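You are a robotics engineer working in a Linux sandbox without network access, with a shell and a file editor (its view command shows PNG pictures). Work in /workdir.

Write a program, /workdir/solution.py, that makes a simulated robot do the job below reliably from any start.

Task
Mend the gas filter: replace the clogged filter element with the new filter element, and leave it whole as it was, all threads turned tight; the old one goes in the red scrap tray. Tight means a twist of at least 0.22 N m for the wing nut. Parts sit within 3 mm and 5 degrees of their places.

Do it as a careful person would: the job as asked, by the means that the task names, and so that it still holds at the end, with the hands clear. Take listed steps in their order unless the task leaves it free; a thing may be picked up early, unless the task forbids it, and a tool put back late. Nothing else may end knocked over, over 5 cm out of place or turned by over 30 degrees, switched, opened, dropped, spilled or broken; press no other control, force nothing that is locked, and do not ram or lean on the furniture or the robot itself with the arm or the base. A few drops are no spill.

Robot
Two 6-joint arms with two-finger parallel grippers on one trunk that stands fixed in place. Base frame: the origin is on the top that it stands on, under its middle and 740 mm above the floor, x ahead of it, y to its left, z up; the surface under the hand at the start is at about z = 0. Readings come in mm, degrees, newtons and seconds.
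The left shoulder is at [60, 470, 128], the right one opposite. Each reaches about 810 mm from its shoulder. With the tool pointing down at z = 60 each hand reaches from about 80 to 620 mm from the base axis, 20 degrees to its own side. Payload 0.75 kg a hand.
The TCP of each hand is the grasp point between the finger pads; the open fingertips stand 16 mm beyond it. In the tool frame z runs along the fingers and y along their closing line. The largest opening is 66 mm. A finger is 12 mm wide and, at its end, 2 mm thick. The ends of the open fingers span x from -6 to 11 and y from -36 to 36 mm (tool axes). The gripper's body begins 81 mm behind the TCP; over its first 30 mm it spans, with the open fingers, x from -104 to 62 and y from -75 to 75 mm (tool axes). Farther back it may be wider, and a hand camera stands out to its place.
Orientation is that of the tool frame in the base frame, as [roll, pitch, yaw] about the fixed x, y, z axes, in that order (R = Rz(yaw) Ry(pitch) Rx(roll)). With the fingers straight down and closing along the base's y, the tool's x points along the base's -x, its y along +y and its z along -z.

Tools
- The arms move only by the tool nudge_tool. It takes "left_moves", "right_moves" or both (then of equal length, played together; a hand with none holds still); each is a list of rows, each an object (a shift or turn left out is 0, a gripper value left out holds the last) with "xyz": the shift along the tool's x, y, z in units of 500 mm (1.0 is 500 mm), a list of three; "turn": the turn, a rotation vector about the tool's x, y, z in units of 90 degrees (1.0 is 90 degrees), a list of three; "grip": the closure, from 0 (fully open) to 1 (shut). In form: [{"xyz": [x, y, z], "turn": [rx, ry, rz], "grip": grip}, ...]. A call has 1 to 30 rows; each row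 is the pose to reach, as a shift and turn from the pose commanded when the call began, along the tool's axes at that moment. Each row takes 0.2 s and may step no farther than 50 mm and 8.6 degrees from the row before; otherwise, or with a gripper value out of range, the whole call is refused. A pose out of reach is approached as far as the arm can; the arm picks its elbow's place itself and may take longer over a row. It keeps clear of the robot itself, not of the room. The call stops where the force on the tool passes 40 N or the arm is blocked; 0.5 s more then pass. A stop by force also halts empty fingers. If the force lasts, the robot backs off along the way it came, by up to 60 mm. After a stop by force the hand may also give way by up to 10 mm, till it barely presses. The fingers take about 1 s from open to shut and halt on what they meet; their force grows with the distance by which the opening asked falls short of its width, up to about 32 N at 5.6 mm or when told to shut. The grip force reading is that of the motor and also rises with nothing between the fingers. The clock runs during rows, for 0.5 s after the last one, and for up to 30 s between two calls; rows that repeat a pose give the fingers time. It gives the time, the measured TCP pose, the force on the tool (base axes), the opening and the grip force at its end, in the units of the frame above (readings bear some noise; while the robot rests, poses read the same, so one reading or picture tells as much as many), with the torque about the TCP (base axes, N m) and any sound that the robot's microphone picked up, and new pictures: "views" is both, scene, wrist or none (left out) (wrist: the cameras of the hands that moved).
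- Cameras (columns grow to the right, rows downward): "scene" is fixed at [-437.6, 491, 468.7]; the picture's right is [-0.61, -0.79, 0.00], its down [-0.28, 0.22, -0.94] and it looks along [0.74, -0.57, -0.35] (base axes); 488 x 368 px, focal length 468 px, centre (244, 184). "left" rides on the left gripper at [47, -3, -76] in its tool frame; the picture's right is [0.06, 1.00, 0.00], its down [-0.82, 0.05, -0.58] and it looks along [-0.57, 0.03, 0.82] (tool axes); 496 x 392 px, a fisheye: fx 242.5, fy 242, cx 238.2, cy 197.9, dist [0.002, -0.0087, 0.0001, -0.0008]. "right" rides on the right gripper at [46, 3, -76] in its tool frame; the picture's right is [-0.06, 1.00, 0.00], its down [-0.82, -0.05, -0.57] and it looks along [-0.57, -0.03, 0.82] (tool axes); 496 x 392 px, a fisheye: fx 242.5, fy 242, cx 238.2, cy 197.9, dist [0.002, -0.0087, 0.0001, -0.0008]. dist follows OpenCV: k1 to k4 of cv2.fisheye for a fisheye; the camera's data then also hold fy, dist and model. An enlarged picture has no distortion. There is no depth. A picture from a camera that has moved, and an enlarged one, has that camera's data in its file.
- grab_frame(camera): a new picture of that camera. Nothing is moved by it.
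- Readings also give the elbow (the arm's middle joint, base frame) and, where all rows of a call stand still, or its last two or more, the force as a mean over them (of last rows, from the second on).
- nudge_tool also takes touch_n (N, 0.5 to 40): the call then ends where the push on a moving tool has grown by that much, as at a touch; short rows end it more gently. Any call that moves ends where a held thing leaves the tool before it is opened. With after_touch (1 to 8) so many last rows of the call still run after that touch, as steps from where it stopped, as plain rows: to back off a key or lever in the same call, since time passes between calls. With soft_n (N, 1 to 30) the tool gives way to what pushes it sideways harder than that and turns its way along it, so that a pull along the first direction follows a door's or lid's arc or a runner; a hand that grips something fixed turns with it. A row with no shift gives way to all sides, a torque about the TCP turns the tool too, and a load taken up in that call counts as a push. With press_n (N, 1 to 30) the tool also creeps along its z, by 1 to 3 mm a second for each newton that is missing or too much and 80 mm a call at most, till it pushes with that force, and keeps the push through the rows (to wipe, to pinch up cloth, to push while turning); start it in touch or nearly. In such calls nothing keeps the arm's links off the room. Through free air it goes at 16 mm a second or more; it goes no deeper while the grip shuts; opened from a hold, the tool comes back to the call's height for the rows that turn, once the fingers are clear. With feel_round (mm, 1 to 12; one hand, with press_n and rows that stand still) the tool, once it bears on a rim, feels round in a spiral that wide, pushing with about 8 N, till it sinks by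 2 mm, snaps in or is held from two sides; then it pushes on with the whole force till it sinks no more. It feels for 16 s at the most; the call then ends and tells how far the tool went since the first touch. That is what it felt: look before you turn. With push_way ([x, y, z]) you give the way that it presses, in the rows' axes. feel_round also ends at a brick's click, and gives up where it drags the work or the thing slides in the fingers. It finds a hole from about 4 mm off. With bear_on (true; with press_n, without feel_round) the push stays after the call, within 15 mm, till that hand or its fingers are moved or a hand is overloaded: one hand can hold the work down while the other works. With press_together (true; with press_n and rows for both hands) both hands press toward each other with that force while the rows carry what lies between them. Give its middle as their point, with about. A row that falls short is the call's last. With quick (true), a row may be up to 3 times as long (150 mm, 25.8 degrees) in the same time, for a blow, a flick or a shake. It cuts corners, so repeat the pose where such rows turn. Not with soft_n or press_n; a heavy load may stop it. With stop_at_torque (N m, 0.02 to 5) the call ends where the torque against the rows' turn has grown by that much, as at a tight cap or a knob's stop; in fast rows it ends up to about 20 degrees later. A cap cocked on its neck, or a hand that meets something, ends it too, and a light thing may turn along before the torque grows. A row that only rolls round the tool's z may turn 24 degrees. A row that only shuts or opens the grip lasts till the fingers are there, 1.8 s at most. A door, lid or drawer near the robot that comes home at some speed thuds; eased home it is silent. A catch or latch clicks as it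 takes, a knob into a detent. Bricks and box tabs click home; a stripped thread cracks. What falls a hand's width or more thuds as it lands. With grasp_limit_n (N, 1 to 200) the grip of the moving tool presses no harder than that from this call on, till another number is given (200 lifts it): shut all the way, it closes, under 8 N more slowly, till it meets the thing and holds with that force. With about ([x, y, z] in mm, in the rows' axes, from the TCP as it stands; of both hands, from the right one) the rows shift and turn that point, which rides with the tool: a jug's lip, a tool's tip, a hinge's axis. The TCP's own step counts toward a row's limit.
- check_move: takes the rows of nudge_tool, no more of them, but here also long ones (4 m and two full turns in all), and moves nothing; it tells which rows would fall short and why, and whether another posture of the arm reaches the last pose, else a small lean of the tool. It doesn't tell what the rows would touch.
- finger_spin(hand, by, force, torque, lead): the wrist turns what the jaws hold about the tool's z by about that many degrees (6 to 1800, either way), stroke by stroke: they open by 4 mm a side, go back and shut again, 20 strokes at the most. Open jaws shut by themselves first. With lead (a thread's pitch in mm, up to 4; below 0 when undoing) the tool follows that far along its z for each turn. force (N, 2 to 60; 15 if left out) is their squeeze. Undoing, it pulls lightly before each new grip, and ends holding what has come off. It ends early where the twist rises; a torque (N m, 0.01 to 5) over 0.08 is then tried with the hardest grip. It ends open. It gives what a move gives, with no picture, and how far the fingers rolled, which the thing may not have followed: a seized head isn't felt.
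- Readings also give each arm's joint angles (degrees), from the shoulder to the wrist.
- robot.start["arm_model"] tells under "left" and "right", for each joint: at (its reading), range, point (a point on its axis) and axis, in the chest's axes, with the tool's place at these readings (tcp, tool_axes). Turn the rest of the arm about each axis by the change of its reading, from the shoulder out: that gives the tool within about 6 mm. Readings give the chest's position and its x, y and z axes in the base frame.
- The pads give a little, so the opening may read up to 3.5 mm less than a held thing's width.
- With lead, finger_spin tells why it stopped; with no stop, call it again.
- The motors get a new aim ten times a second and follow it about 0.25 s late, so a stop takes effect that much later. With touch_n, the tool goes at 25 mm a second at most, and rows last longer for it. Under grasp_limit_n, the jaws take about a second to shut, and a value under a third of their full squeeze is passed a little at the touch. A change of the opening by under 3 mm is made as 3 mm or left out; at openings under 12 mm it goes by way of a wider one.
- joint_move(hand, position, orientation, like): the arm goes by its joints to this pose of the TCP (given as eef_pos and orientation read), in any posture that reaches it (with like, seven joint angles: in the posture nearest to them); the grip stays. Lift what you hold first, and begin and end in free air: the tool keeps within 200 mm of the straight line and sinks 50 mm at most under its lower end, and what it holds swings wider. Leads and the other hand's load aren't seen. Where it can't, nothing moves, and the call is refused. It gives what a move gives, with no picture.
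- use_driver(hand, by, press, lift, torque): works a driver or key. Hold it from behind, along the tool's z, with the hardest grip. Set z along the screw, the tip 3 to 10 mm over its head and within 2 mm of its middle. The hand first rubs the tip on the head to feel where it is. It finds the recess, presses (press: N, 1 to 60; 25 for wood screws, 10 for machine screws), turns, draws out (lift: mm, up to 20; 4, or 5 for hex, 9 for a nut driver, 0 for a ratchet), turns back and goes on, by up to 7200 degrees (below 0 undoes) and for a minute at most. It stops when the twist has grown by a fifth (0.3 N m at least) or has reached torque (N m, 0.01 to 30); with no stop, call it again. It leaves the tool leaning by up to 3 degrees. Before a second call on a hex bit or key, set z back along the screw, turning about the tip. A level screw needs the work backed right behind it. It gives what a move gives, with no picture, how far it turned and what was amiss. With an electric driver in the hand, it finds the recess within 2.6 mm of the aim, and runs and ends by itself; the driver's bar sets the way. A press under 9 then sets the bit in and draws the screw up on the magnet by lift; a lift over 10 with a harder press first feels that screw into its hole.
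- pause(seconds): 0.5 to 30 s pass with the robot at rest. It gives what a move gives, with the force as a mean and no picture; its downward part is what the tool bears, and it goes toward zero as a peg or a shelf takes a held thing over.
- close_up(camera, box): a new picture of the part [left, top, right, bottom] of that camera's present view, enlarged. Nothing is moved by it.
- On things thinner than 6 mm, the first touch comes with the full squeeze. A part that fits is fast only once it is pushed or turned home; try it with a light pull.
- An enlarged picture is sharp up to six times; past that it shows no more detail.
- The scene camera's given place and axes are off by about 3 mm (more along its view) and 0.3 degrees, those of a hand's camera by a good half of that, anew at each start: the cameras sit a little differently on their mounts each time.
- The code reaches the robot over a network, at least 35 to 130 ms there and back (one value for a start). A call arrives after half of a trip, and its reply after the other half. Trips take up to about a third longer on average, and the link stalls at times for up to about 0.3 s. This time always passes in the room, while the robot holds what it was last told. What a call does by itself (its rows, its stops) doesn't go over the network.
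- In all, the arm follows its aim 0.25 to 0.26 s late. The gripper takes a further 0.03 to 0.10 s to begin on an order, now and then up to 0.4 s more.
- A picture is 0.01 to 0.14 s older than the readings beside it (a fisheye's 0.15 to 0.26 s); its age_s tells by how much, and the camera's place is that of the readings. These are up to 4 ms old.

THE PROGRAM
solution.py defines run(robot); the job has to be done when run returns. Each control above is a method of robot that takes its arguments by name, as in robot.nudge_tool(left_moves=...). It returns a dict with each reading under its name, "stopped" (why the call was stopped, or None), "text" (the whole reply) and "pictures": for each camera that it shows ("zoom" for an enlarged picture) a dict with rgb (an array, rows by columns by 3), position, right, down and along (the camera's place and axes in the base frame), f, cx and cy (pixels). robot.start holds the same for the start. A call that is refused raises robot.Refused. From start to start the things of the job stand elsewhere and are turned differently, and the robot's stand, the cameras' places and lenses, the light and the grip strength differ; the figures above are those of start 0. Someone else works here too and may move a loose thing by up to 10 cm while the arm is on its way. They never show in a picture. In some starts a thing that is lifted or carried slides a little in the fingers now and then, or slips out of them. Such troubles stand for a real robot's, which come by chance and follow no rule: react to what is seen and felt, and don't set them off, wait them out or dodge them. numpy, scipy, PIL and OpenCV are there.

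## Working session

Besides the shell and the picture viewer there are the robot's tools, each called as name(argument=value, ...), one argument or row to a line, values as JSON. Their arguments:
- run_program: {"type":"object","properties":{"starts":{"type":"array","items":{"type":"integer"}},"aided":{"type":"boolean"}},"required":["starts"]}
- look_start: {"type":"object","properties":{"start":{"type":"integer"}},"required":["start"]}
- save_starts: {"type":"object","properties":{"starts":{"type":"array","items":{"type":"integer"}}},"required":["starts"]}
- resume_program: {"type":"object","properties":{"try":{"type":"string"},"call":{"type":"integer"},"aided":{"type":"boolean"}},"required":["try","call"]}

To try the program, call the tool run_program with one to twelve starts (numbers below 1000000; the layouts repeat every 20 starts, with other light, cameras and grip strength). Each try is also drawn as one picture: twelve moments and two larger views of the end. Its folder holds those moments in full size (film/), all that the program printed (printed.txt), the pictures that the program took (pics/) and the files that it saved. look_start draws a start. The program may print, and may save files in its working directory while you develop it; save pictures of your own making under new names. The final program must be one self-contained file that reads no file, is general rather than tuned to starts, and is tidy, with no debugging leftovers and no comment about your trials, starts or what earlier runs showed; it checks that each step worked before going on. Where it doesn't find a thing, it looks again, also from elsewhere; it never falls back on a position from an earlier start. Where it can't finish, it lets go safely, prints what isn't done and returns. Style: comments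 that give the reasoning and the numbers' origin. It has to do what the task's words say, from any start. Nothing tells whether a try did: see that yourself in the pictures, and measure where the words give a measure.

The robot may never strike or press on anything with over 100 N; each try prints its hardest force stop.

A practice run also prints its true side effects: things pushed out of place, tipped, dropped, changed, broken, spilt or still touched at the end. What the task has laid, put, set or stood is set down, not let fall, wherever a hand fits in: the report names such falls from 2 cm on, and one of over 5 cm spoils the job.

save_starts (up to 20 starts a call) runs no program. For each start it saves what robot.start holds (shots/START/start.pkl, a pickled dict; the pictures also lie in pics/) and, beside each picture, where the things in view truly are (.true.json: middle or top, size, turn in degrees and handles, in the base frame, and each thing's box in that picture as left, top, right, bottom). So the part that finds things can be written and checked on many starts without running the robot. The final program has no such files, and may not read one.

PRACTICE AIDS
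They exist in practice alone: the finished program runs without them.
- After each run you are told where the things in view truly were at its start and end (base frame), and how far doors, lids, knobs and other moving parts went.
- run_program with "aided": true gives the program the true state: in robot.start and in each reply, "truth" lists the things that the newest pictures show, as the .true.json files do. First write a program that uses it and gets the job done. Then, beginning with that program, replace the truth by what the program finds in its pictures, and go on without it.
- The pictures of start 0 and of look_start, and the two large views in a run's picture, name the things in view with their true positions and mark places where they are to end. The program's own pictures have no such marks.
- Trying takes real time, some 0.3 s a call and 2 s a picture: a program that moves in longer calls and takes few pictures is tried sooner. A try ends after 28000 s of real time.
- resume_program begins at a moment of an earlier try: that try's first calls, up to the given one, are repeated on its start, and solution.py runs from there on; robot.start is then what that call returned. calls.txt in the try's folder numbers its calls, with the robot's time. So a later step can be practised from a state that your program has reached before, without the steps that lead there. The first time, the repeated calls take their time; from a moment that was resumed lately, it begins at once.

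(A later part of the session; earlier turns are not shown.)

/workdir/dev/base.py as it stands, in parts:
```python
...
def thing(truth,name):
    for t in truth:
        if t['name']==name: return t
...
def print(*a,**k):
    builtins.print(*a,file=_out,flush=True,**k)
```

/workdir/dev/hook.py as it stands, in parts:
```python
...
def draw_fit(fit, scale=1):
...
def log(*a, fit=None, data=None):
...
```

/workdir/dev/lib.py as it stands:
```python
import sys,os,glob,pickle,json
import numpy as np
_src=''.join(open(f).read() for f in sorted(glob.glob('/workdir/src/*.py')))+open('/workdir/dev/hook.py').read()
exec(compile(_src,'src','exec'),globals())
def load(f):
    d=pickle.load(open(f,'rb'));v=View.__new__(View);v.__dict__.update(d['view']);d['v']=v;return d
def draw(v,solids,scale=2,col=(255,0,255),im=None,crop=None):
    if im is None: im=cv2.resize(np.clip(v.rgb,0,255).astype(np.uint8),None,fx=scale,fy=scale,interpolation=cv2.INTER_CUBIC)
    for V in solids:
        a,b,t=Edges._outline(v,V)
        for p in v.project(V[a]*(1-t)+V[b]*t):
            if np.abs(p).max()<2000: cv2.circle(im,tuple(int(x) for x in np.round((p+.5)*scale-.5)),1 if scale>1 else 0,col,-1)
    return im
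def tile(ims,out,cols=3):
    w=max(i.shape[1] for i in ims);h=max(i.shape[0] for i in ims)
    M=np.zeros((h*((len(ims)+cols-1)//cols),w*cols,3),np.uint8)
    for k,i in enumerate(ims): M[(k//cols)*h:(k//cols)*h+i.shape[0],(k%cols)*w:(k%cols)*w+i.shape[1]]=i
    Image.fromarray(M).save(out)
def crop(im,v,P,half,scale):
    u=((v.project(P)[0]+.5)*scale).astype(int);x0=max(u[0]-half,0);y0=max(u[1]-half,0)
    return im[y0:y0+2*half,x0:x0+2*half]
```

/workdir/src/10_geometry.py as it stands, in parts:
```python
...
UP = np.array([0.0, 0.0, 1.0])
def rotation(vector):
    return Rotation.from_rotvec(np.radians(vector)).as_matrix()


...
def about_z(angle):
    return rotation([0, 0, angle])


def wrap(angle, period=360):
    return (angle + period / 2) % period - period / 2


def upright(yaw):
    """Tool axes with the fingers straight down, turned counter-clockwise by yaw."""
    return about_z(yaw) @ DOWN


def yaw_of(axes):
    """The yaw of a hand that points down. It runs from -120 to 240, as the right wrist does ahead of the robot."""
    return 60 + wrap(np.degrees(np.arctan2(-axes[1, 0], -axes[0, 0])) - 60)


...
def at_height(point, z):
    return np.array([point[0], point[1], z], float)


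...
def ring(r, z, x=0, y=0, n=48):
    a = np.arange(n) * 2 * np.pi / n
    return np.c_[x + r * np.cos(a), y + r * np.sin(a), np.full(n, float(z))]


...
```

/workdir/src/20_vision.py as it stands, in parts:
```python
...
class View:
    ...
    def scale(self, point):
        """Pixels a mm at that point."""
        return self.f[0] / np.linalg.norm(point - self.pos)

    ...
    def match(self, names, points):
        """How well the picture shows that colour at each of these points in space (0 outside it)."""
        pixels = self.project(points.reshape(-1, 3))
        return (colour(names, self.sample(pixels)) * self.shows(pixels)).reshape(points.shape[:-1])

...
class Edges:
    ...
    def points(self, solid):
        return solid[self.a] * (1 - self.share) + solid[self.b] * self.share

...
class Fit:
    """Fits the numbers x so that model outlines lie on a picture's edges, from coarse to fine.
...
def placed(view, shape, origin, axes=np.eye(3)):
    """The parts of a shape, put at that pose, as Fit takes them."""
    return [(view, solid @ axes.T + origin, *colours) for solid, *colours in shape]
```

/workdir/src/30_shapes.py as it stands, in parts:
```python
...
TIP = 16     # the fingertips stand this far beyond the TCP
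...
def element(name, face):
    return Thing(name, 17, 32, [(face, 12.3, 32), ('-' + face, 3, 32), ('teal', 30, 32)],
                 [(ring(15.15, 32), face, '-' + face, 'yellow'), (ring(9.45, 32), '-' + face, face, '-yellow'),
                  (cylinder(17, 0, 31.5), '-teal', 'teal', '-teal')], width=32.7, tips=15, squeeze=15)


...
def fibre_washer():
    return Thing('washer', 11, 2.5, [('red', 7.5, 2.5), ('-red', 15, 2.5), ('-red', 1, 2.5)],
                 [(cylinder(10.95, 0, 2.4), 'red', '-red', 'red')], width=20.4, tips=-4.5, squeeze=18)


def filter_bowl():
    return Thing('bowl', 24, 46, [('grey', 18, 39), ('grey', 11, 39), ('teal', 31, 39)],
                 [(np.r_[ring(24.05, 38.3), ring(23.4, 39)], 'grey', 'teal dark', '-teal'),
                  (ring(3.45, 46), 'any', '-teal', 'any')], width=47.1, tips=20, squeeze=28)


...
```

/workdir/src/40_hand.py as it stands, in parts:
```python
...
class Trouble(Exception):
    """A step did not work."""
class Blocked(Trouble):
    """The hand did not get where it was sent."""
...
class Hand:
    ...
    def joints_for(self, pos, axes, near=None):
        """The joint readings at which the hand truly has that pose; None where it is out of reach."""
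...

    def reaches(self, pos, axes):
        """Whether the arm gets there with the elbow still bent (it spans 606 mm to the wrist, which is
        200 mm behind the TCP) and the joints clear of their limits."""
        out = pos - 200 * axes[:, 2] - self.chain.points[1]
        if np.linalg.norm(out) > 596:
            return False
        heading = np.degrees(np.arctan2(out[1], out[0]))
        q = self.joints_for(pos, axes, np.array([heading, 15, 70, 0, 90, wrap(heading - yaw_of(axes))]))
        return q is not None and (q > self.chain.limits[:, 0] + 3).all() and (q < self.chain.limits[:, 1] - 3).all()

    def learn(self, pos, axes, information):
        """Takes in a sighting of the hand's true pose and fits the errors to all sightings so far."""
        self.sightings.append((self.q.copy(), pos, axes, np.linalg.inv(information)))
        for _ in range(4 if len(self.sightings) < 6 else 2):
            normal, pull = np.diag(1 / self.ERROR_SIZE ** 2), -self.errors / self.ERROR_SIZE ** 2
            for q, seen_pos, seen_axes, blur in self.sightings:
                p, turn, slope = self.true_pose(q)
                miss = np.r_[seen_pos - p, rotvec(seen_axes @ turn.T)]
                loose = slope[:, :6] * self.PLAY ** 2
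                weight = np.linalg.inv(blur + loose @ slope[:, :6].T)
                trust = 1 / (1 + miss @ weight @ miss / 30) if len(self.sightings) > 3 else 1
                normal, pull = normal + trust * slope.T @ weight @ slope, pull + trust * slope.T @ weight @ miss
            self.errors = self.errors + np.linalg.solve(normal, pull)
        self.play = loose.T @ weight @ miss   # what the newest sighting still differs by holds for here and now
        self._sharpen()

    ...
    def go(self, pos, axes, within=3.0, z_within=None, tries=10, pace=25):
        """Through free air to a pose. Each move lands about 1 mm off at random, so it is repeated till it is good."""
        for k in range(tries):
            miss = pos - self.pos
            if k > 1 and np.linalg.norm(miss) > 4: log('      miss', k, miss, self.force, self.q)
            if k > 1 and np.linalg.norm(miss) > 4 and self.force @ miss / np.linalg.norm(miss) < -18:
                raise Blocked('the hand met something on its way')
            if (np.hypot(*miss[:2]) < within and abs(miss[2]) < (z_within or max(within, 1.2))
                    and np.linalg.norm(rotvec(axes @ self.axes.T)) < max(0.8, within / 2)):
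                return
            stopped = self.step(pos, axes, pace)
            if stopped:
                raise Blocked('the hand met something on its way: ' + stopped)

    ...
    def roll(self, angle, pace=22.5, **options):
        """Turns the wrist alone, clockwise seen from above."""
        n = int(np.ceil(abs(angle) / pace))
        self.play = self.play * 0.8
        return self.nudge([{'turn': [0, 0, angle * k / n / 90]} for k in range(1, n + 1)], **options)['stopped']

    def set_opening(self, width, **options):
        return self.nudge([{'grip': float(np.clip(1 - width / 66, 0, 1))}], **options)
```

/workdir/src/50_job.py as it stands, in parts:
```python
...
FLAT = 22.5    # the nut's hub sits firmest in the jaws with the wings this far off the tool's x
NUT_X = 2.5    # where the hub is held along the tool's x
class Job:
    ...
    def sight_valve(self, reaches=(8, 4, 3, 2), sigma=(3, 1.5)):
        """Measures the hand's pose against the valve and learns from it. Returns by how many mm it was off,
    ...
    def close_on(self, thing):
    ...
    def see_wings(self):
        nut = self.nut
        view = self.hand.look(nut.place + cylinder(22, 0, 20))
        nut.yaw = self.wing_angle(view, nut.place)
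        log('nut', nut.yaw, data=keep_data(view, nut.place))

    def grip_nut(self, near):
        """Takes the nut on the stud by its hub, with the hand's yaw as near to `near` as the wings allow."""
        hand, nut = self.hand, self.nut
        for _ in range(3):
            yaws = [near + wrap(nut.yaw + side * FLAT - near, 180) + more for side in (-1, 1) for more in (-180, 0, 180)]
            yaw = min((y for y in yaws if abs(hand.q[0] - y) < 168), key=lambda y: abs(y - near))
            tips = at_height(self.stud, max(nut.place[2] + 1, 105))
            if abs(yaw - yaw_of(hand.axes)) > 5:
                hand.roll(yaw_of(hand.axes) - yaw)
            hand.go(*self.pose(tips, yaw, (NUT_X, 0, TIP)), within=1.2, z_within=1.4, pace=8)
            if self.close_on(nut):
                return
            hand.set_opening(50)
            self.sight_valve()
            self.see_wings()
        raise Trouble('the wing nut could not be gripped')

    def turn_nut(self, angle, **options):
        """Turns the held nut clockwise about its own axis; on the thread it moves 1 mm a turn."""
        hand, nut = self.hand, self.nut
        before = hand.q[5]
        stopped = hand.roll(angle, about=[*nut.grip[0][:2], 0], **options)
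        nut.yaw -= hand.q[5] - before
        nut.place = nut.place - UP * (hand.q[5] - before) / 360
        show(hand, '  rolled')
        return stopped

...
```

```bash
cd /workdir && tail -32 runs/019_start14/dbg.txt | cut -c1-260; tail -8 runs/019_start14/calls.txt | cut -c1-400; for s in 10 11 12 13 15 16 17 18 19; do grep "over stud\|pressed\|turned" runs/019_start$s/dbg.txt | cut -c1-110 | tr '\n' ' '; echo; done
```

```text
[428]       truth washer stand [330.0, -201.0, 13.0] yaw -90.0 tilt 0 [0.0, 25.0] 
[428] ===== wing nut screw_on 
[436]   wings 112.5 38.2 13.32 
[436] measure wing nut [138.82  35.53  -0.07 112.04] [ 0.37  0.67 -0.12] [49 29 17 18] [0.74 1.   0.71 0.69] [0.14 0.03 0.65 0.19] fits/080_measure.jpg data/081_measure.pkl
[436] best_yaw 89.54 [-12   0   0   0] 
[442]   wings 112.5 37.97 16.89 
[442] measure wing nut [138.19  34.73   0.05 111.65] [-0.63 -0.8   0.12] [49 31 26 18] [0.71 1.   0.84 0.75] [0.03 0.14 0.37 0.16] fits/082_measure.jpg data/083_measure.pkl
[446]   shut on wing nut pos [138.53  37.22  17.98] rot [-0.08 -0.02 89.44] F [ 1.1  0.3 -0.1] T [-0.07  0.06 -0.02] w 12.9 32.8 q6 -7.98 t 518.5 
[449]     [ 0.62 -0.07 -0.29 -0.27 -0.1  -0.93] [32 37 29 21] [ 0.27 -0.13  0.25 -0.21  0.8  -0.35] [31 37 31 27] 
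[449] grip wing nut [ 0.62 -0.07 -0.29 -0.27 -0.1  -0.93] origin [ 3.09 -0.03 17.64] [32 37 29 21] [0.38 1.   0.76 0.72] [0.15 0.03 0.28 0.19 0.22 0.16] fits/084_grip.jpg data/085_grip.pkl
[458] sight [ 0.04  0.96 -0.02  0.55 -0.26 -0.05] [189  25  10  19  27   7   0  14  17] [0.16 0.21 0.13 0.08 0.07 0.04] fits/086_sight.jpg
[460]     [-0.05  0.    0.13  0.09 -0.26 -0.44] [19 34 33 24] [-0.3  -0.04  0.62 -0.07 -0.93 -0.68] [20 34 33 27] 
[460] grip wing nut [-0.05  0.    0.13  0.09 -0.26 -0.44] origin [ 3.   -0.04 17.77] [19 34 33 24] [0.23 0.92 0.87 0.83] [0.2  0.04 0.37 0.2  0.27 0.16] fits/087_grip.jpg data/088_grip.pkl
[462]   >> nudge_tool stopped in row 3 (right hand): the force on the tool passed its limit at 40 N (the readings are from after the stop); the commanded pose is now the measured one ['stopped in row 3 (right hand): the force on the tool passed its limit at 40
[462] Traceback (most recent call last):
  File "solution.py", line 1343, in run
    job.mend()
    ~~~~~~~~^^
  File "solution.py", line 1278, in mend
    deliver()
    ~~~~~~~^^
  File "solution.py", line 1247, in screw_on
    self.start_thread()
    ~~~~~~~~~~~~~~~~~^^
  File "solution.py", line 1231, in start_thread
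    hand.go(pos, axes, within=0.6, z_within=1.5, pace=4)
    ~~~~~~~^^^^^^^^^^^^^^^^^^^^^^^^^^^^^^^^^^^^^^^^^^^^^
  File "solution.py", line 574, in go
    raise Blocked('the hand met something on its way: ' + stopped)
<run_path>.Blocked: the hand met something on its way: stopped in row 3 (right hand): the force on the tool passed its limit at 40 N (the readings are from after the stop); the commanded pose is now the measured one
 
[464]       truth wing nut [270.0, 40.0, 120.0] yaw 42.0 tilt 1 [110.0, 130.0] 
457 537.4 s pause
458 537.5 s close_up
459 538.7 s pause
460 538.9 s close_up
461 540.8 s nudge_tool
462 542.4 s nudge_tool
463 542.4 s close_up
464 542.5 s grab_frame
[472]   over stud [ 0.39 -0.    2.3 ]  [473]   pressed [ 0.23 -0.43  1.08] [-1.3 -1.7 14.8] [-0.38  0.09 -0.03]  [476]   turned [ 0.04 -0.15  0.34] [-2.8 -5.4 12.4] [ 0.29 -0.03  0.  ]  
[491]   over stud [0.27 0.13 2.22]  [492]   pressed [0.21 0.03 0.51] [ 0.  -1.6 10.2] [-0.16 -0.08 -0.05]  [495]   turned [-0.15  0.25 -0.55] [ 0.5  0.4 11.6] [-0.08  0.1   0.04]  
[452]   over stud [-0.38 -0.3   0.71]  [453]   pressed [-0.6  -0.39 -0.51] [-0.8  2.9  5.5] [-0.32  0.24 -0.1 ]  [456]   turned [ 0.39 -0.58 -1.13] [-0.7  2.2  4.4] [ 0.12 -0.02  0.04]  
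[517]   over stud [ 0.56 -0.06  1.69]  [518]   pressed [0.37 0.1  0.22] [ 3.2  4.6 12.8] [-0.42  0.13  0.05]  [521]   turned [ 0.07  0.24 -0.99] [ 2.4  1.  10. ] [-0.08  0.06  0.06]  
[454]   over stud [ 0.22 -0.6   2.37]  [455]   pressed [0.13 0.13 0.17] [ 1.   0.6 12.3] [-0.33  0.14 -0.06]  [458]   turned [-0.14  0.34 -0.94] [ 0.1 -0.7 11.7] [0.   0.   0.03]  
[469]   over stud [ 0.11 -0.38  1.53]  [470]   pressed [0.6  0.29 0.41] [1.6 2.5 7.7] [-0.24  0.14 -0.04]  [473]   turned [-0.08  0.47 -0.75] [ 2.7  5.8 10. ] [-0.26  0.13 -0.03]  
[443]   over stud [-0.1   0.45  3.05]  [444]   pressed [-0.2  -0.43 -0.86] [ 0.4  1.7 12.8] [-0.3   0.09  0.01]  [447]   turned [ 0.11 -0.62 -1.95] [-2.3 -3.3 10.4] [ 0.24 -0.04  0.03]  
[526]   over stud [ 0.22 -0.2   1.98]  [527]   pressed [0.36 0.26 0.58] [-0.7 -0.8 12.3] [-0.08  0.09 -0.06]  [530]   turned [ 0.07  0.34 -0.8 ] [ 0.8  3.3 12.1] [-0.17 -0.02  0.05]  
[418]   over stud [-0.2   0.4   1.56]  [419]   pressed [0.46 0.33 0.19] [-1.7 -1.5  8.5] [-0.15 -0.06  0.02]  [422]   turned [-0.37  0.42 -1.03] [1.1 3.3 9.6] [-0.24 -0.03  0.1 ]  
```

```bash
cd /workdir && for s in 10 11 12 13 14 15 16 17 18 19; do echo -n "$s: "; grep -c miss runs/019_start$s/dbg.txt | tr '\n' ' '; grep "^\[[0-9]*\] scrap" runs/019_start$s/dbg.txt | cut -c1-80; done; grep miss runs/019_start14/dbg.txt | cut -c1-150 | head -12; echo; grep miss runs/019_start16/dbg.txt | cut -c1-150 | head -14; python3 - <<'E'
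import json,glob,numpy as np
rows={}
for s in range(20):
    d={}
    for f in glob.glob(f'/workdir/shots/{s}/pics/*.true.json'):
        j=json.load(open(f))
        for t in (j if isinstance(j,list) else j.get('things',j.get('truth',[]))): d[t['name']]=t
    out=[]
    for n,t in d.items():
        if any(k in n for k in ('new','tray','stand','wing')):
            c=np.array(t.get('centre') or t.get('top'));out.append('%s %d,%d r%d'%(n.split()[0],c[0],c[1],np.hypot(c[0]-60,c[1]+470)))
    print(s,sorted(out))
E
```

```text
10: 3 [264] scrap [150.48  87.38   4.  ] 0.0 
11: 5 [256] scrap [176.59 181.23   4.  ] 18.0 
12: 2 [258] scrap [112.83 133.89   4.  ] 6.0 
13: 7 [303] scrap [198.47 202.22   4.  ] 26.0 
14: 5 [283] scrap [157.01 222.63   4.  ] 30.0 
15: 5 [255] scrap [207.84 124.12   4.  ] 8.0 
16: 11 [271] scrap [182.44 192.54   4.  ] 24.0 
17: 2 [262] scrap [155.58 124.94   4.  ] 4.0 
18: 6 [245] scrap [130.39 147.97   4.  ] 10.0 
19: 0 [247] scrap [142.85 128.65   4.  ] 4.0 
[50]       miss 2 [-0.6   0.23  5.47] [ 7.4 18.   2.7] [ 66.55  47.17  31.74   1.04 102.75  69.31] 
[61]       miss 2 [ 0.4  -0.43  4.83] [ 8.4 17.8  1.7] [ 66.76  44.17  42.94   1.33  94.1  135.99] 
[73]       miss 6 [-1.   -1.43 -3.74] [ -6.  -12.7  -3.1] [ 66.78  43.8   41.98   1.03  94.57 136.71] 
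[281]       miss 2 [-0.83 -1.6  -5.56] [-0.8 -0.2 -4.1] [82.4  46.61 38.7   2.21 57.06 12.02] 
[282]       miss 3 [-0.25 -0.66  4.47] [ 2.7 21.1  1.5] [82.44 46.68 40.24  2.21 56.07 12.04] 

[265]       miss 2 [-0.64 -0.18  6.89] [ 0.7  9.4 -1.3] [ 83.61  58.85  14.87 -10.72  79.88  10.58] 
[266]       miss 3 [ -0.21   0.65 -16.55] [-0.5 -5.7  1.1] [ 83.7   57.28  14.   -10.96  80.28  11.17] 
[267]       miss 4 [ 0.47 -1.08 35.78] [ 1.9 13.9 -0.9] [ 83.71  59.77  18.05 -10.7   77.9   10.74] 
[268]       miss 5 [  1.12   3.27 -39.57] [ 0.1 -5.2 -0.1] [ 83.78  55.31  13.92 -10.96  80.61  11.18] 
[269]       miss 6 [ 1.68 -2.18 20.63] [ 0.6  5.9 -0.1] [ 83.75  59.66  15.71 -10.46  78.98  10.62] 
[270]       miss 7 [0.98 1.39 7.13] [ 1.2  8.1 -3.4] [ 83.71  56.81  18.87 -10.7   78.13  11.01] 
[280]       miss 2 [0.07 2.58 5.13] [ 1.5 10.7 -2.6] [ 83.43  55.26  36.1  -11.15  67.88  11.37] 
[281]       miss 3 [-0.84 -1.48 -3.96] [ 2.6 22.7 -0.5] [ 83.42  54.55  36.24 -11.21  66.66  11.61] 
[282]       miss 4 [-0.49 -0.12 -5.53] [0.9 8.5 1.1] [ 83.46  54.44  36.03 -11.3   67.33  11.95] 
[292]       miss 2 [-0.11  2.21  3.36] [ 0.  -0.9 -4.5] [ 83.3   52.11  27.66 -10.78  75.52  12.6 ] 
[438]       miss 2 [-2.33  3.33 -2.3 ] [ 0.9 11.5  1.6] [ 82.52  20.89  76.45 -10.67  85.38  80.3 ] 
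0 ['new 367,-25 r540', 'red 159,147 r624', 'washer 330,-300 r319', 'wing 270,-60 r460']
1 ['new 173,-227 r267', 'red 102,165 r636', 'washer 230,-300 r240', 'wing 170,-60 r424']
2 ['new 169,-346 r165', 'washer 280,-400 r230', 'wing 220,-160 r348']
3 ['new 308,-163 r394', 'red 316,162 r681', 'washer 330,-300 r319', 'wing 270,-60 r460']
4 ['new 158,-249 r241', 'washer 230,-350 r208', 'wing 170,-110 r376']
5 ['new 89,-261 r211', 'red 121,240 r712', 'washer 280,-300 r278', 'wing 220,-60 r440']
6 ['new 92,-67 r404', 'red 125,181 r654', 'washer 280,-350 r250', 'wing 220,-110 r393']
7 ['new 180,-336 r179', 'washer 230,-400 r183', 'wing 170,-160 r328']
8 ['new 323,-218 r364', 'red 155,174 r650', 'washer 330,-300 r319', 'wing 270,-60 r460']
9 ['new 41,-159 r311', 'washer 280,-350 r250', 'wing 220,-110 r393']
10 ['new 186,-286 r223', 'washer 330,-400 r278', 'wing 270,-160 r374']
11 ['new 72,-127 r343', 'red 175,186 r666', 'washer 330,-300 r319', 'wing 270,-60 r460']
12 ['new 264,-180 r354', 'washer 230,-400 r183', 'wing 170,-160 r328']
13 ['new 366,-23 r541', 'red 212,194 r681', 'washer 330,-300 r319', 'wing 270,-60 r460']
14 ['new 227,-148 r362', 'red 139,223 r697', 'washer 330,-200 r381', 'wing 270,40 r551']
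15 ['new 145,-307 r183', 'washer 280,-400 r230', 'wing 220,-160 r348']
16 ['new 224,-190 r324', 'red 169,193 r671', 'washer 330,-300 r319', 'wing 270,-60 r460']
17 ['new 107,-307 r169', 'washer 330,-400 r278', 'wing 270,-160 r374']
18 ['new 321,-61 r485', 'red 117,151 r623', 'washer 280,-350 r250', 'wing 220,-110 r393']
19 ['new 211,-302 r225', 'washer 280,-400 r230', 'wing 220,-160 r348']
```

```bash
cd /workdir && cat > /tmp/t1.py <<'E'
exec(open('/workdir/dev/lib.py').read())
import re
ims=[]
for s in (10,13,16):
    L=open(f'runs/019_start{s}/dbg.txt').read().split('\n')
    for l in L:
        if 'placed' in l or 'in tray' in l:
            d=load(f'runs/019_start{s}/'+re.search(r'data/\S+',l).group(0))
            ims.append(cv2.resize(np.clip(d['v'].rgb,0,255).astype(np.uint8),(372,294)))
tile(ims,'/tmp/m.png',4)
E
python3 /tmp/t1.py
```

```text
(no output)
```

View /tmp/m.png

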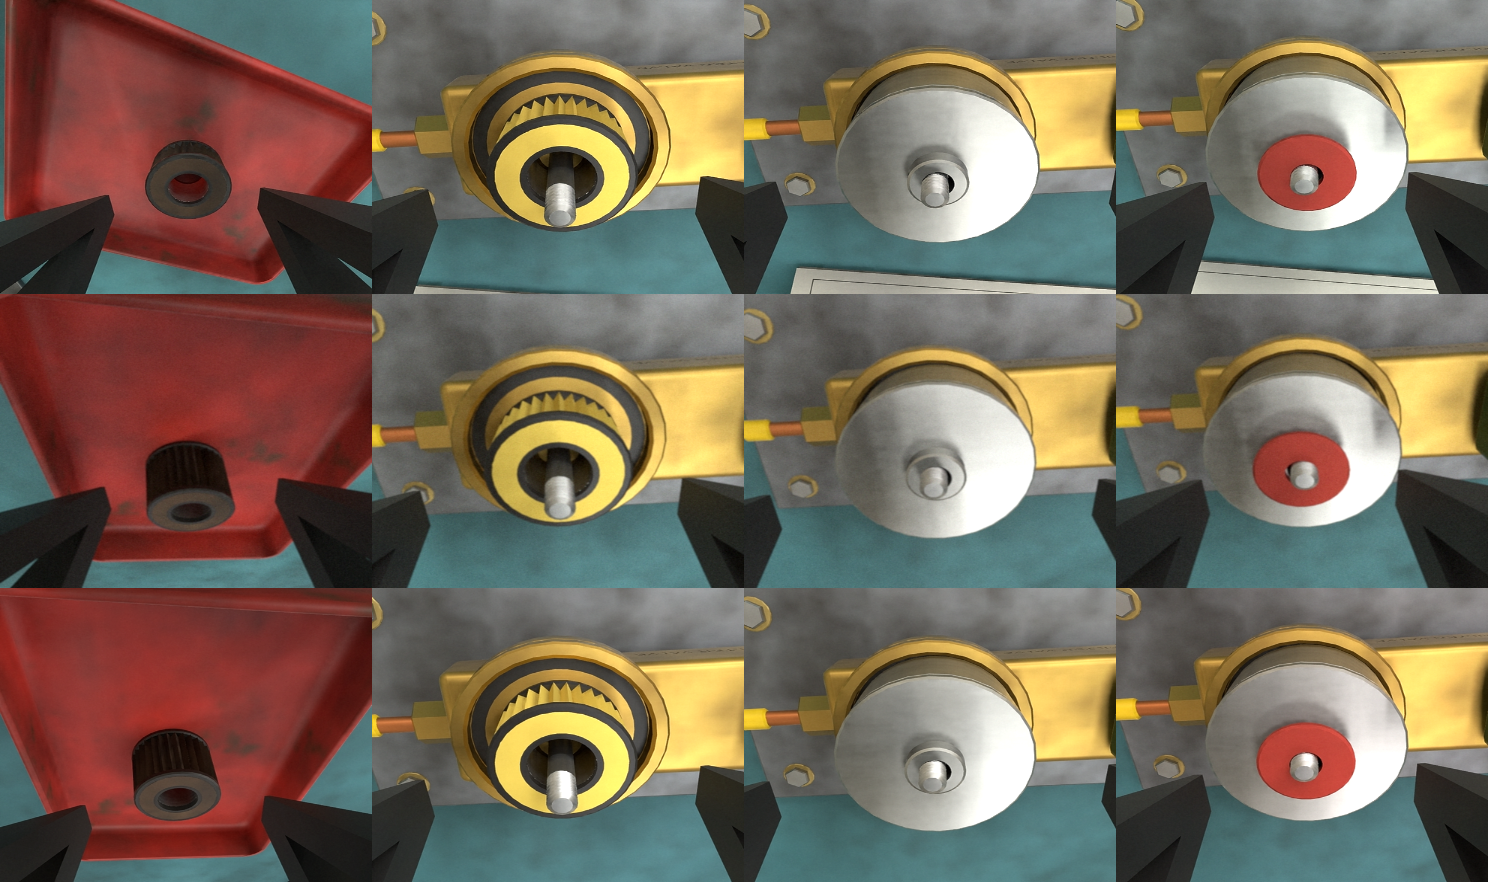

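```bash
cd /workdir && cat > /tmp/t2.py <<'E'
exec(open('/workdir/dev/lib.py').read())
import re
from multiprocessing import Pool
rim=np.r_[ring(24.05, 38.3), ring(23.4, 39)]
V={'old':[(rim,'grey','teal dark','-teal'),(ring(3.45,46),'any','-teal','any')],
   'any':[(rim,'grey','any','any'),(ring(3.45,46),'any','-teal','any')],
   'light':[(rim,'grey','any','light'),(ring(3.45,46),'any','-teal','any')],
   'light+boss':[(rim,'grey','any','light'),(ring(3.45,46),'any','-teal','any'),(ring(7,46),'grey','grey dark','any')]}
def grip(view,g,shape,h=46):
    origin,axes=g;top=h*.5*axes[:,2]
    def pose(x):
        turn=rotation(x[3:]);return origin+top+x[:3]-turn@top,turn@axes
    def ff(dx,dz,sigma,reaches): return Fit(lambda x:placed(view,shape,*pose(x)),[dx,0,dz,0,0,0],sigma,reaches)
    fit=ff(0,0,[1,.5,1,.3,.5,5],(8,4,3,2))
    slid=max((ff(dx,dz,[3,1,3,.3,3,8],(16,10,5,3,2)) for dz in (0,3,6) for dx in (0,-2,2)),key=lambda f:f.hits.sum())
    if slid.hits.sum()>1.15*fit.hits.sum(): fit=slid
    return pose(fit.x)[0],fit
def job(f):
    d=load(f);out=[];ims=[]
    for k,s in V.items():
        o,fit=grip(d['v'],d['extra'],s);out.append('%s %s'%(o.round(1),fit.hits));ims.append(cv2.resize(draw_fit(fit),(372,294)))
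    return f[5:16]+' '+' | '.join(out),ims
fs=[]
for s in (10,11,14,17):
    fs+=[f'runs/019_start{s}/'+re.search(r'data/\S+',l).group(0) for l in open(f'runs/019_start{s}/dbg.txt') if 'grip bowl' in l]
R=Pool(8).map(job,fs)
for r in R: print(r[0])
tile([r[1][2] for r in R],'/tmp/m.png',4)
E
nproc; time python3 /tmp/t2.py
```

```text
2
019_start10 [ 2.8 -0.2 35.6] [19 21] | [ 2.4 -0.3 35.7] [185  21] | [ 2.4 -0.3 35.6] [180  21] | [ 2.  -0.3 35.9] [188  18  55]
019_start10 [ 2.6 -0.  35.4] [119  26] | [ 2.9 -0.  35.3] [195  32] | [ 2.9 -0.1 35.3] [189  32] | [ 2.1 -0.2 35.9] [200  17  62]
019_start10 [ 4.  -0.2 35.5] [169  32] | [ 3.6 -0.2 35.8] [195  19] | [ 3.5 -0.2 35.9] [194  19] | [ 3.1 -0.2 36.1] [202  18  61]
019_start10 [ 3.6 -0.4 35.8] [21 20] | [ 3.4 -0.5 35.9] [192  19] | [ 3.4 -0.5 35.9] [184  20] | [ 3.1 -0.5 36. ] [192  18  54]
019_start11 [ 4.5 -0.1 35.1] [72 24] | [ 4.  -0.1 35.8] [188  20] | [ 3.9 -0.3 35.7] [173  22] | [ 3.5 -0.2 36. ] [178  17  54]
019_start11 [ 4.2  0.  35.4] [125  29] | [ 4.  -0.1 35.7] [193  21] | [ 4.  -0.  35.8] [195  20] | [ 3.5 -0.  36.1] [197  18  62]
019_start11 [ 4.  -0.  35.6] [141  32] | [ 3.6 -0.2 36. ] [185  32] | [ 3.5 -0.2 36.1] [183  28] | [ 2.8 -0.1 36.6] [199  19  63]
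019_start11 [ 3.9  0.  35.6] [64 27] | [ 3.4  0.  36.2] [180  21] | [ 3.4 -0.2 36.2] [165  22] | [ 3.  -0.1 36.5] [172  18  53]
019_start14 [ 3.5  0.  38.2] [84 24] | [ 3.2 -0.2 38.7] [185  22] | [ 3.1 -0.2 38.7] [158  22] | [ 2.6 -0.1 39.2] [172  18  54]
019_start14 [ 3.3 -0.1 38.3] [97 26] | [ 3.2 -0.2 38.7] [188  23] | [ 3.1 -0.2 38.8] [187  20] | [ 2.6 -0.1 39.1] [198  18  62]
019_start14 [ 4.9 -0.1 35.4] [146  21] | [ 4.6 -0.2 35.8] [194  32] | [ 4.5 -0.2 35.8] [191  31] | [ 3.8 -0.3 36.3] [206  18  64]
019_start14 [ 4.9  0.  35.6] [84 20] | [ 4.4 -0.3 35.9] [188  22] | [ 4.4 -0.2 35.9] [159  21] | [ 3.9 -0.1 36.3] [165  17  53]
019_start17 [-1.  -0.2 33.7] [ 9 33] | [ 1.1 -0.2 34.9] [186  32] | [ 0.9 -0.3 35. ] [164  28] | [ 0.6 -0.3 35.2] [168  19  51]
019_start17 [ 0.7 -0.2 35.2] [129  32] | [-0.8 -0.2 36.1] [189   9] | [ 0.1 -0.3 36. ] [179  17] | [-0.2 -0.2 35.8] [177  18  63]
019_start17 [ 2.7 -0.2 37.4] [172  28] | [ 2.6 -0.1 37.4] [184  23] | [ 2.6 -0.1 37.5] [178  20] | [ 2.2 -0.3 37.8] [191  18  63]
019_start17 [ 2.6 -0.4 37.4] [20 21] | [ 2.4 -0.4 37.5] [186  22] | [ 2.4 -0.4 37.5] [169  22] | [ 2.  -0.4 37.8] [175  18  56]
real	0m13.910s
user	0m25.444s
sys	0m0.345s
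```

View /tmp/m.png

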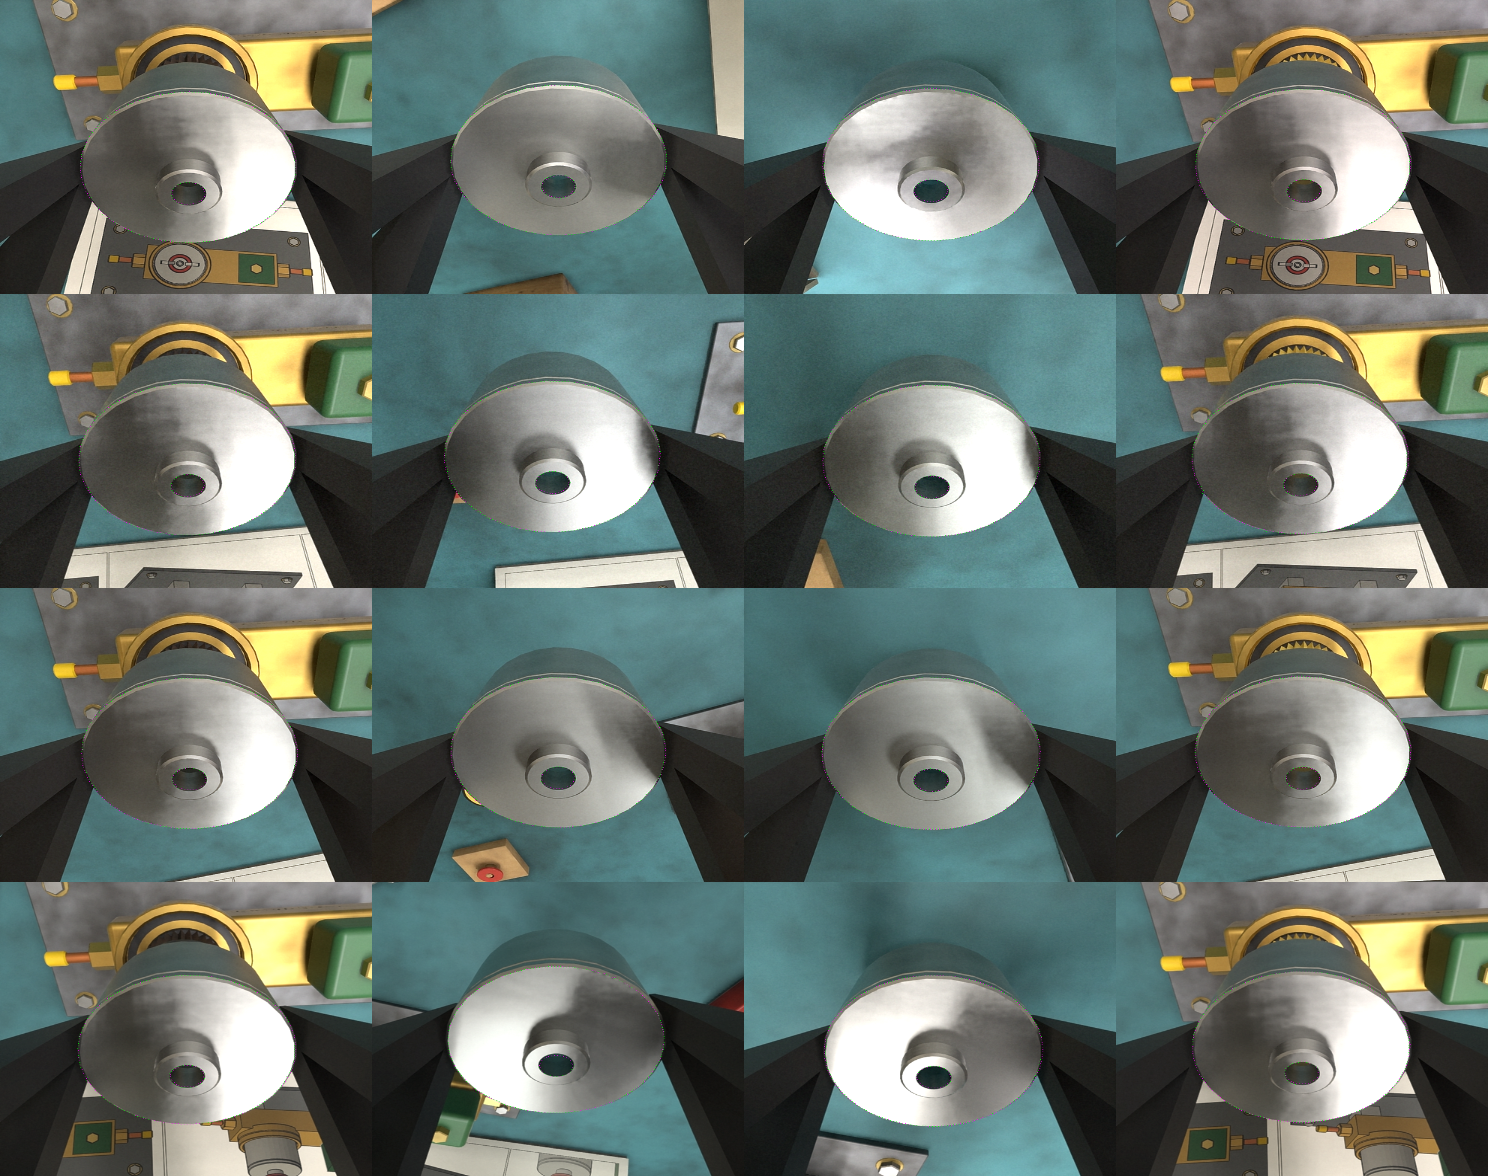

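```bash
cd /workdir && sed -i "s/\[(np.r_\[ring(24.05, 38.3), ring(23.4, 39)\], 'grey', 'teal dark', '-teal'),/[(np.r_[ring(24.05, 38.3), ring(23.4, 39)], 'grey', 'any', 'any'),/" src/30_shapes.py && cat > /tmp/t3.py <<'E'
exec(open('/workdir/dev/lib.py').read())
import re
T={'new':element('new','yellow'),'bowl':filter_bowl(),'washer':fibre_washer()}
def fit(view,thing,guess,sigma=3):
    reaches = [max(2, int(mm * view.scale(guess))) for mm in (0.7 * sigma, 0.4 * sigma, 1.2, 0.6)] + [2]
    return Fit(lambda x: placed(view, thing.shape, x[:3], about_z(x[3])), [*guess,0], [sigma, sigma, 1.2, 20], reaches)
for s in (10,11,12,13,15,16,17,18,19):
    out=[]
    for l in open(f'runs/019_start{s}/dbg.txt'):
        if 'placed' in l:
            d=load(f'runs/019_start{s}/'+re.search(r'data/\S+',l).group(0));t=T[l.split()[2]]
            f=fit(d['v'],t,d['extra']);out.append('%s %s'%((f.x[:3]-d['extra']).round(1),f.shares))
        if 'in tray' in l:
            d=load(f'runs/019_start{s}/'+re.search(r'data/\S+',l).group(0));v=d['v']
            P=d['extra']+UP*16
            out.append('tray %.2f %.2f'%(v.match('dark brown',P+np.r_[ring(4,0),ring(10,0)]).mean(),v.match('red',P+ring(32,-8)).mean()))
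    print(s,' | '.join(out))
E
python3 /tmp/t3.py
```

```text
10 tray 0.89 0.97 | [-0.3  0.2 -0.6] [0.97 0.9  0.17] | [-0.1  0.5 -0.5] [0.89 0.39] | [-0.2  0.5 -0.1] [1.]
11 tray 0.33 0.96 | [ 1.   0.  -0.7] [1.   0.88 0.25] | [ 0.9  0.1 -1.2] [0.84 0.45] | [ 0.7  0.4 -0.4] [1.]
12 tray 0.83 0.83 | [-0.3  0.4 -0.7] [0.93 0.89 0.24] | [ 0.3 -0.  -1. ] [0.8  0.52] | [ 0.6 -0.7 -0.4] [1.]
13 tray 0.97 0.78 | [ 0.3 -0.2 -0.7] [1.   0.88 0.21] | [ 1.   0.2 -1. ] [0.78 0.48] | [ 0.9 -0.6 -1.1] [1.]
15 tray 0.83 0.97 | [-0.1 -0.2 -0.6] [0.95 0.88 0.24] | [ 1.1  0.2 -2. ] [0.94 0.55] | [-0.1  0.3 -0.4] [1.]
16 tray 0.86 0.77 | [-0.3  0.3 -0.7] [0.96 0.88 0.18] | [ 0.8  0.6 -0.6] [0.87 0.65] | [ 0.4  0.4 -0.1] [1.]
17 tray 0.99 0.96 | [ 0.2 -0.5 -0.8] [0.95 0.89 0.19] | [ 0.8 -0.4  2.6] [0.69 0.59] | [ 0.7  0.5 -0.4] [1.]
18 tray 0.79 0.94 | [ 0.   0.4 -0.6] [0.93 0.88 0.24] | [ 1.1  0.7 -2.2] [0.83 0.52] | [-0.3 -0.8 -0.5] [1.]
19 tray 0.97 0.94 | [ 0.2  0.7 -0.8] [0.93 0.88 0.25] | [ 1.2  0.9 -2.4] [0.95 0.58] | [ 1.1  0.6 -0.2] [1.]
```

```bash
cd /workdir && python3 - <<'E'
import re
p='src/40_hand.py';s=open(p).read()
a=s.index("    def reaches(self");b=s.index("    def learn(self")
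s=s[:a]+'''    def reaches(self, pos, axes):
        """Whether the arm gets there with the joints clear of their limits and the elbow still bent by 36 degrees;
        a straighter arm does not settle where it is sent. It spans 606 mm to the wrist, 200 mm behind the TCP."""
        out = pos - 200 * axes[:, 2] - self.chain.points[1]
        if np.linalg.norm(out) > 600:
            return False
        heading = np.degrees(np.arctan2(out[1], out[0]))
        q = self.joints_for(pos, axes, np.array([heading, 15, 70, 0, 90, wrap(heading - yaw_of(axes))]))
        low, high = self.chain.limits.T
        return q is not None and q[2] > 36 and (q > low + 3).all() and (q < high - 3).all()

'''+s[b:]
a=s.index("        for k in range(tries):\n            miss = pos - self.pos");b=s.index("            if (np.hypot(*miss[:2]) < within")
s=s[:a]+'''        held_back = 0
        for k in range(tries):
            miss = pos - self.pos
            far = np.linalg.norm(miss)
            if k > 1 and far > 4: log('      miss', k, miss, self.force, self.q)
            held_back = (held_back + 1) * (k > 0 and far > 4 and self.force @ miss < -18 * far)   # friction: 15 N
            if held_back > 1:
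                raise Blocked('the hand met something on its way')
'''+s[b:]
open(p,'w').write(s)

p='src/50_job.py';s=open(p).read()
a=s.index("    def grip_nut(self");b=s.index("    def turn_nut(self")
s=s[:a]+'''    def grip_nut(self, way):
        """Takes the nut on the stud by its hub, for a stroke that tightens (way 1) or undoes it (-1). The hub
        slips in the jaws at 0.2 N m, so it is taken where a wing comes to bear on a finger if it lags."""
        hand, nut = self.hand, self.nut
        for _ in range(3):
            wound_back = hand.q[0] + way * 76   # the wrist turns 175 either way: half a turn is left in any case
            yaw = wound_back + wrap(nut.yaw - way * FLAT - wound_back, 180)
            if abs(yaw - yaw_of(hand.axes)) > 5:
                hand.roll(hand.q[0] - hand.q[5] - yaw)
            tips = at_height(self.stud, max(nut.place[2] + 1, 105))
            hand.go(tips - upright(yaw) @ [NUT_X, 0, TIP], upright(yaw), within=1.2, z_within=1.4, pace=8)
            if self.close_on(nut):
                return
            hand.set_opening(50)
            self.sight_valve()
            self.see_wings()
        raise Trouble('the wing nut could not be gripped')

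'''+s[b:]
open(p,'w').write(s)
E
grep -n "yaw_of" src/*.py | cut -c1-170; grep "shut on wing" runs/019_start1[0-9]/dbg.txt | awk 'NR%29==3' | sed 's/.*rot/rot/; s/ F .* q6/ q6/'; grep -h "errors" runs/019_start1[0-9]/dbg.txt | awk 'NR%5==0' | cut -c1-130
```

```text
src/10_geometry.py:36:def yaw_of(axes):
src/40_hand.py:112:        q = self.joints_for(pos, axes, np.array([heading, 15, 70, 0, 90, wrap(heading - yaw_of(axes))]))
src/50_job.py:144:        turn = yaw_of(axes) - yaw_of(hand.axes)
src/50_job.py:153:        now, was = hand.pos + hand.axes @ offset, yaw_of(hand.axes)
src/50_job.py:304:    def yaw_of_held(self):
src/50_job.py:357:        thing.yaw = self.yaw_of_held()
src/50_job.py:522:            if abs(yaw - yaw_of(hand.axes)) > 5:
src/50_job.py:591:            nut.place, nut.yaw = at_height(self.stud, STUD_TOP), self.yaw_of_held()
rot [ -0.24  -0.33 -69.25] q6 125.42 t 96.6 
rot [  0.25  -0.25 -76.82] q6 138.69 t 151.1 
rot [ -0.07  -0.24 -69.86] q6 165.88 t 518.3 
rot [ -0.16  -0.03 108.  ] q6 -44.88 t 638.9 
rot [ -0.07   0.12 -79.49] q6 142.99 t 164.6 
rot [ -0.12   0.11 106.31] q6 -42.79 t 586.7 
rot [ -0.1    0.03 103.91] q6 -48.0 t 646.3 
rot [  0.07   0.1  -70.74] q6 131.97 t 72.2 
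[24] errors [ 2.   -0.07 -0.42  2.1   0.02  2.28 19.06 -5.83 -0.67 -0.14 -0.1  -0.   -0.04 -0.11] 
[25] errors [ 1.1  -0.28  0.09 -1.27 -1.5   0.85  2.54 -4.53 -2.62 -0.28 -0.    0.03  0.09  0.01] 
[27] errors [ 1.8  -0.16  0.01  1.62  1.78  2.01 16.25 -0.34 -0.09 -0.13  0.12 -0.   -0.05 -0.15] 
[25] errors [ 3.59 -0.1   1.16 -3.72  1.13  3.08 16.86  5.43 -1.35  0.19  0.12  0.01  0.16  0.15] 
[25] errors [ -2.08  -0.53   0.94  -1.08  -1.4   -2.09 -15.06   5.01  -0.56  -0.18   0.38  -0.02   0.04   0.09] 
[30] errors [-1.51 -0.2   0.78  0.95  1.03 -1.35 -2.64  8.24  1.93  0.08 -0.05 -0.02  0.05 -0.08] 
[28] errors [ -3.25  -0.52  -0.03  10.39  -2.23  -0.58   6.85 -12.68  -0.05  -0.36  -0.09  -0.    -0.1   -0.07] 
[30] errors [-1.39 -0.07 -0.31  0.61 -1.13 -1.36 -7.31 -1.31 -1.12 -0.15  0.06 -0.    0.03 -0.12] 
[25] errors [ -1.81   0.23   0.     0.42  -2.02  -1.82 -11.85  -3.88   0.97  -0.2    0.02  -0.     0.07  -0.13] 
[24] errors [ -1.58  -0.09   0.54  -2.33  -1.95  -2.05 -16.74   2.37   1.24   0.08  -0.07  -0.02  -0.    -0.12] 
```

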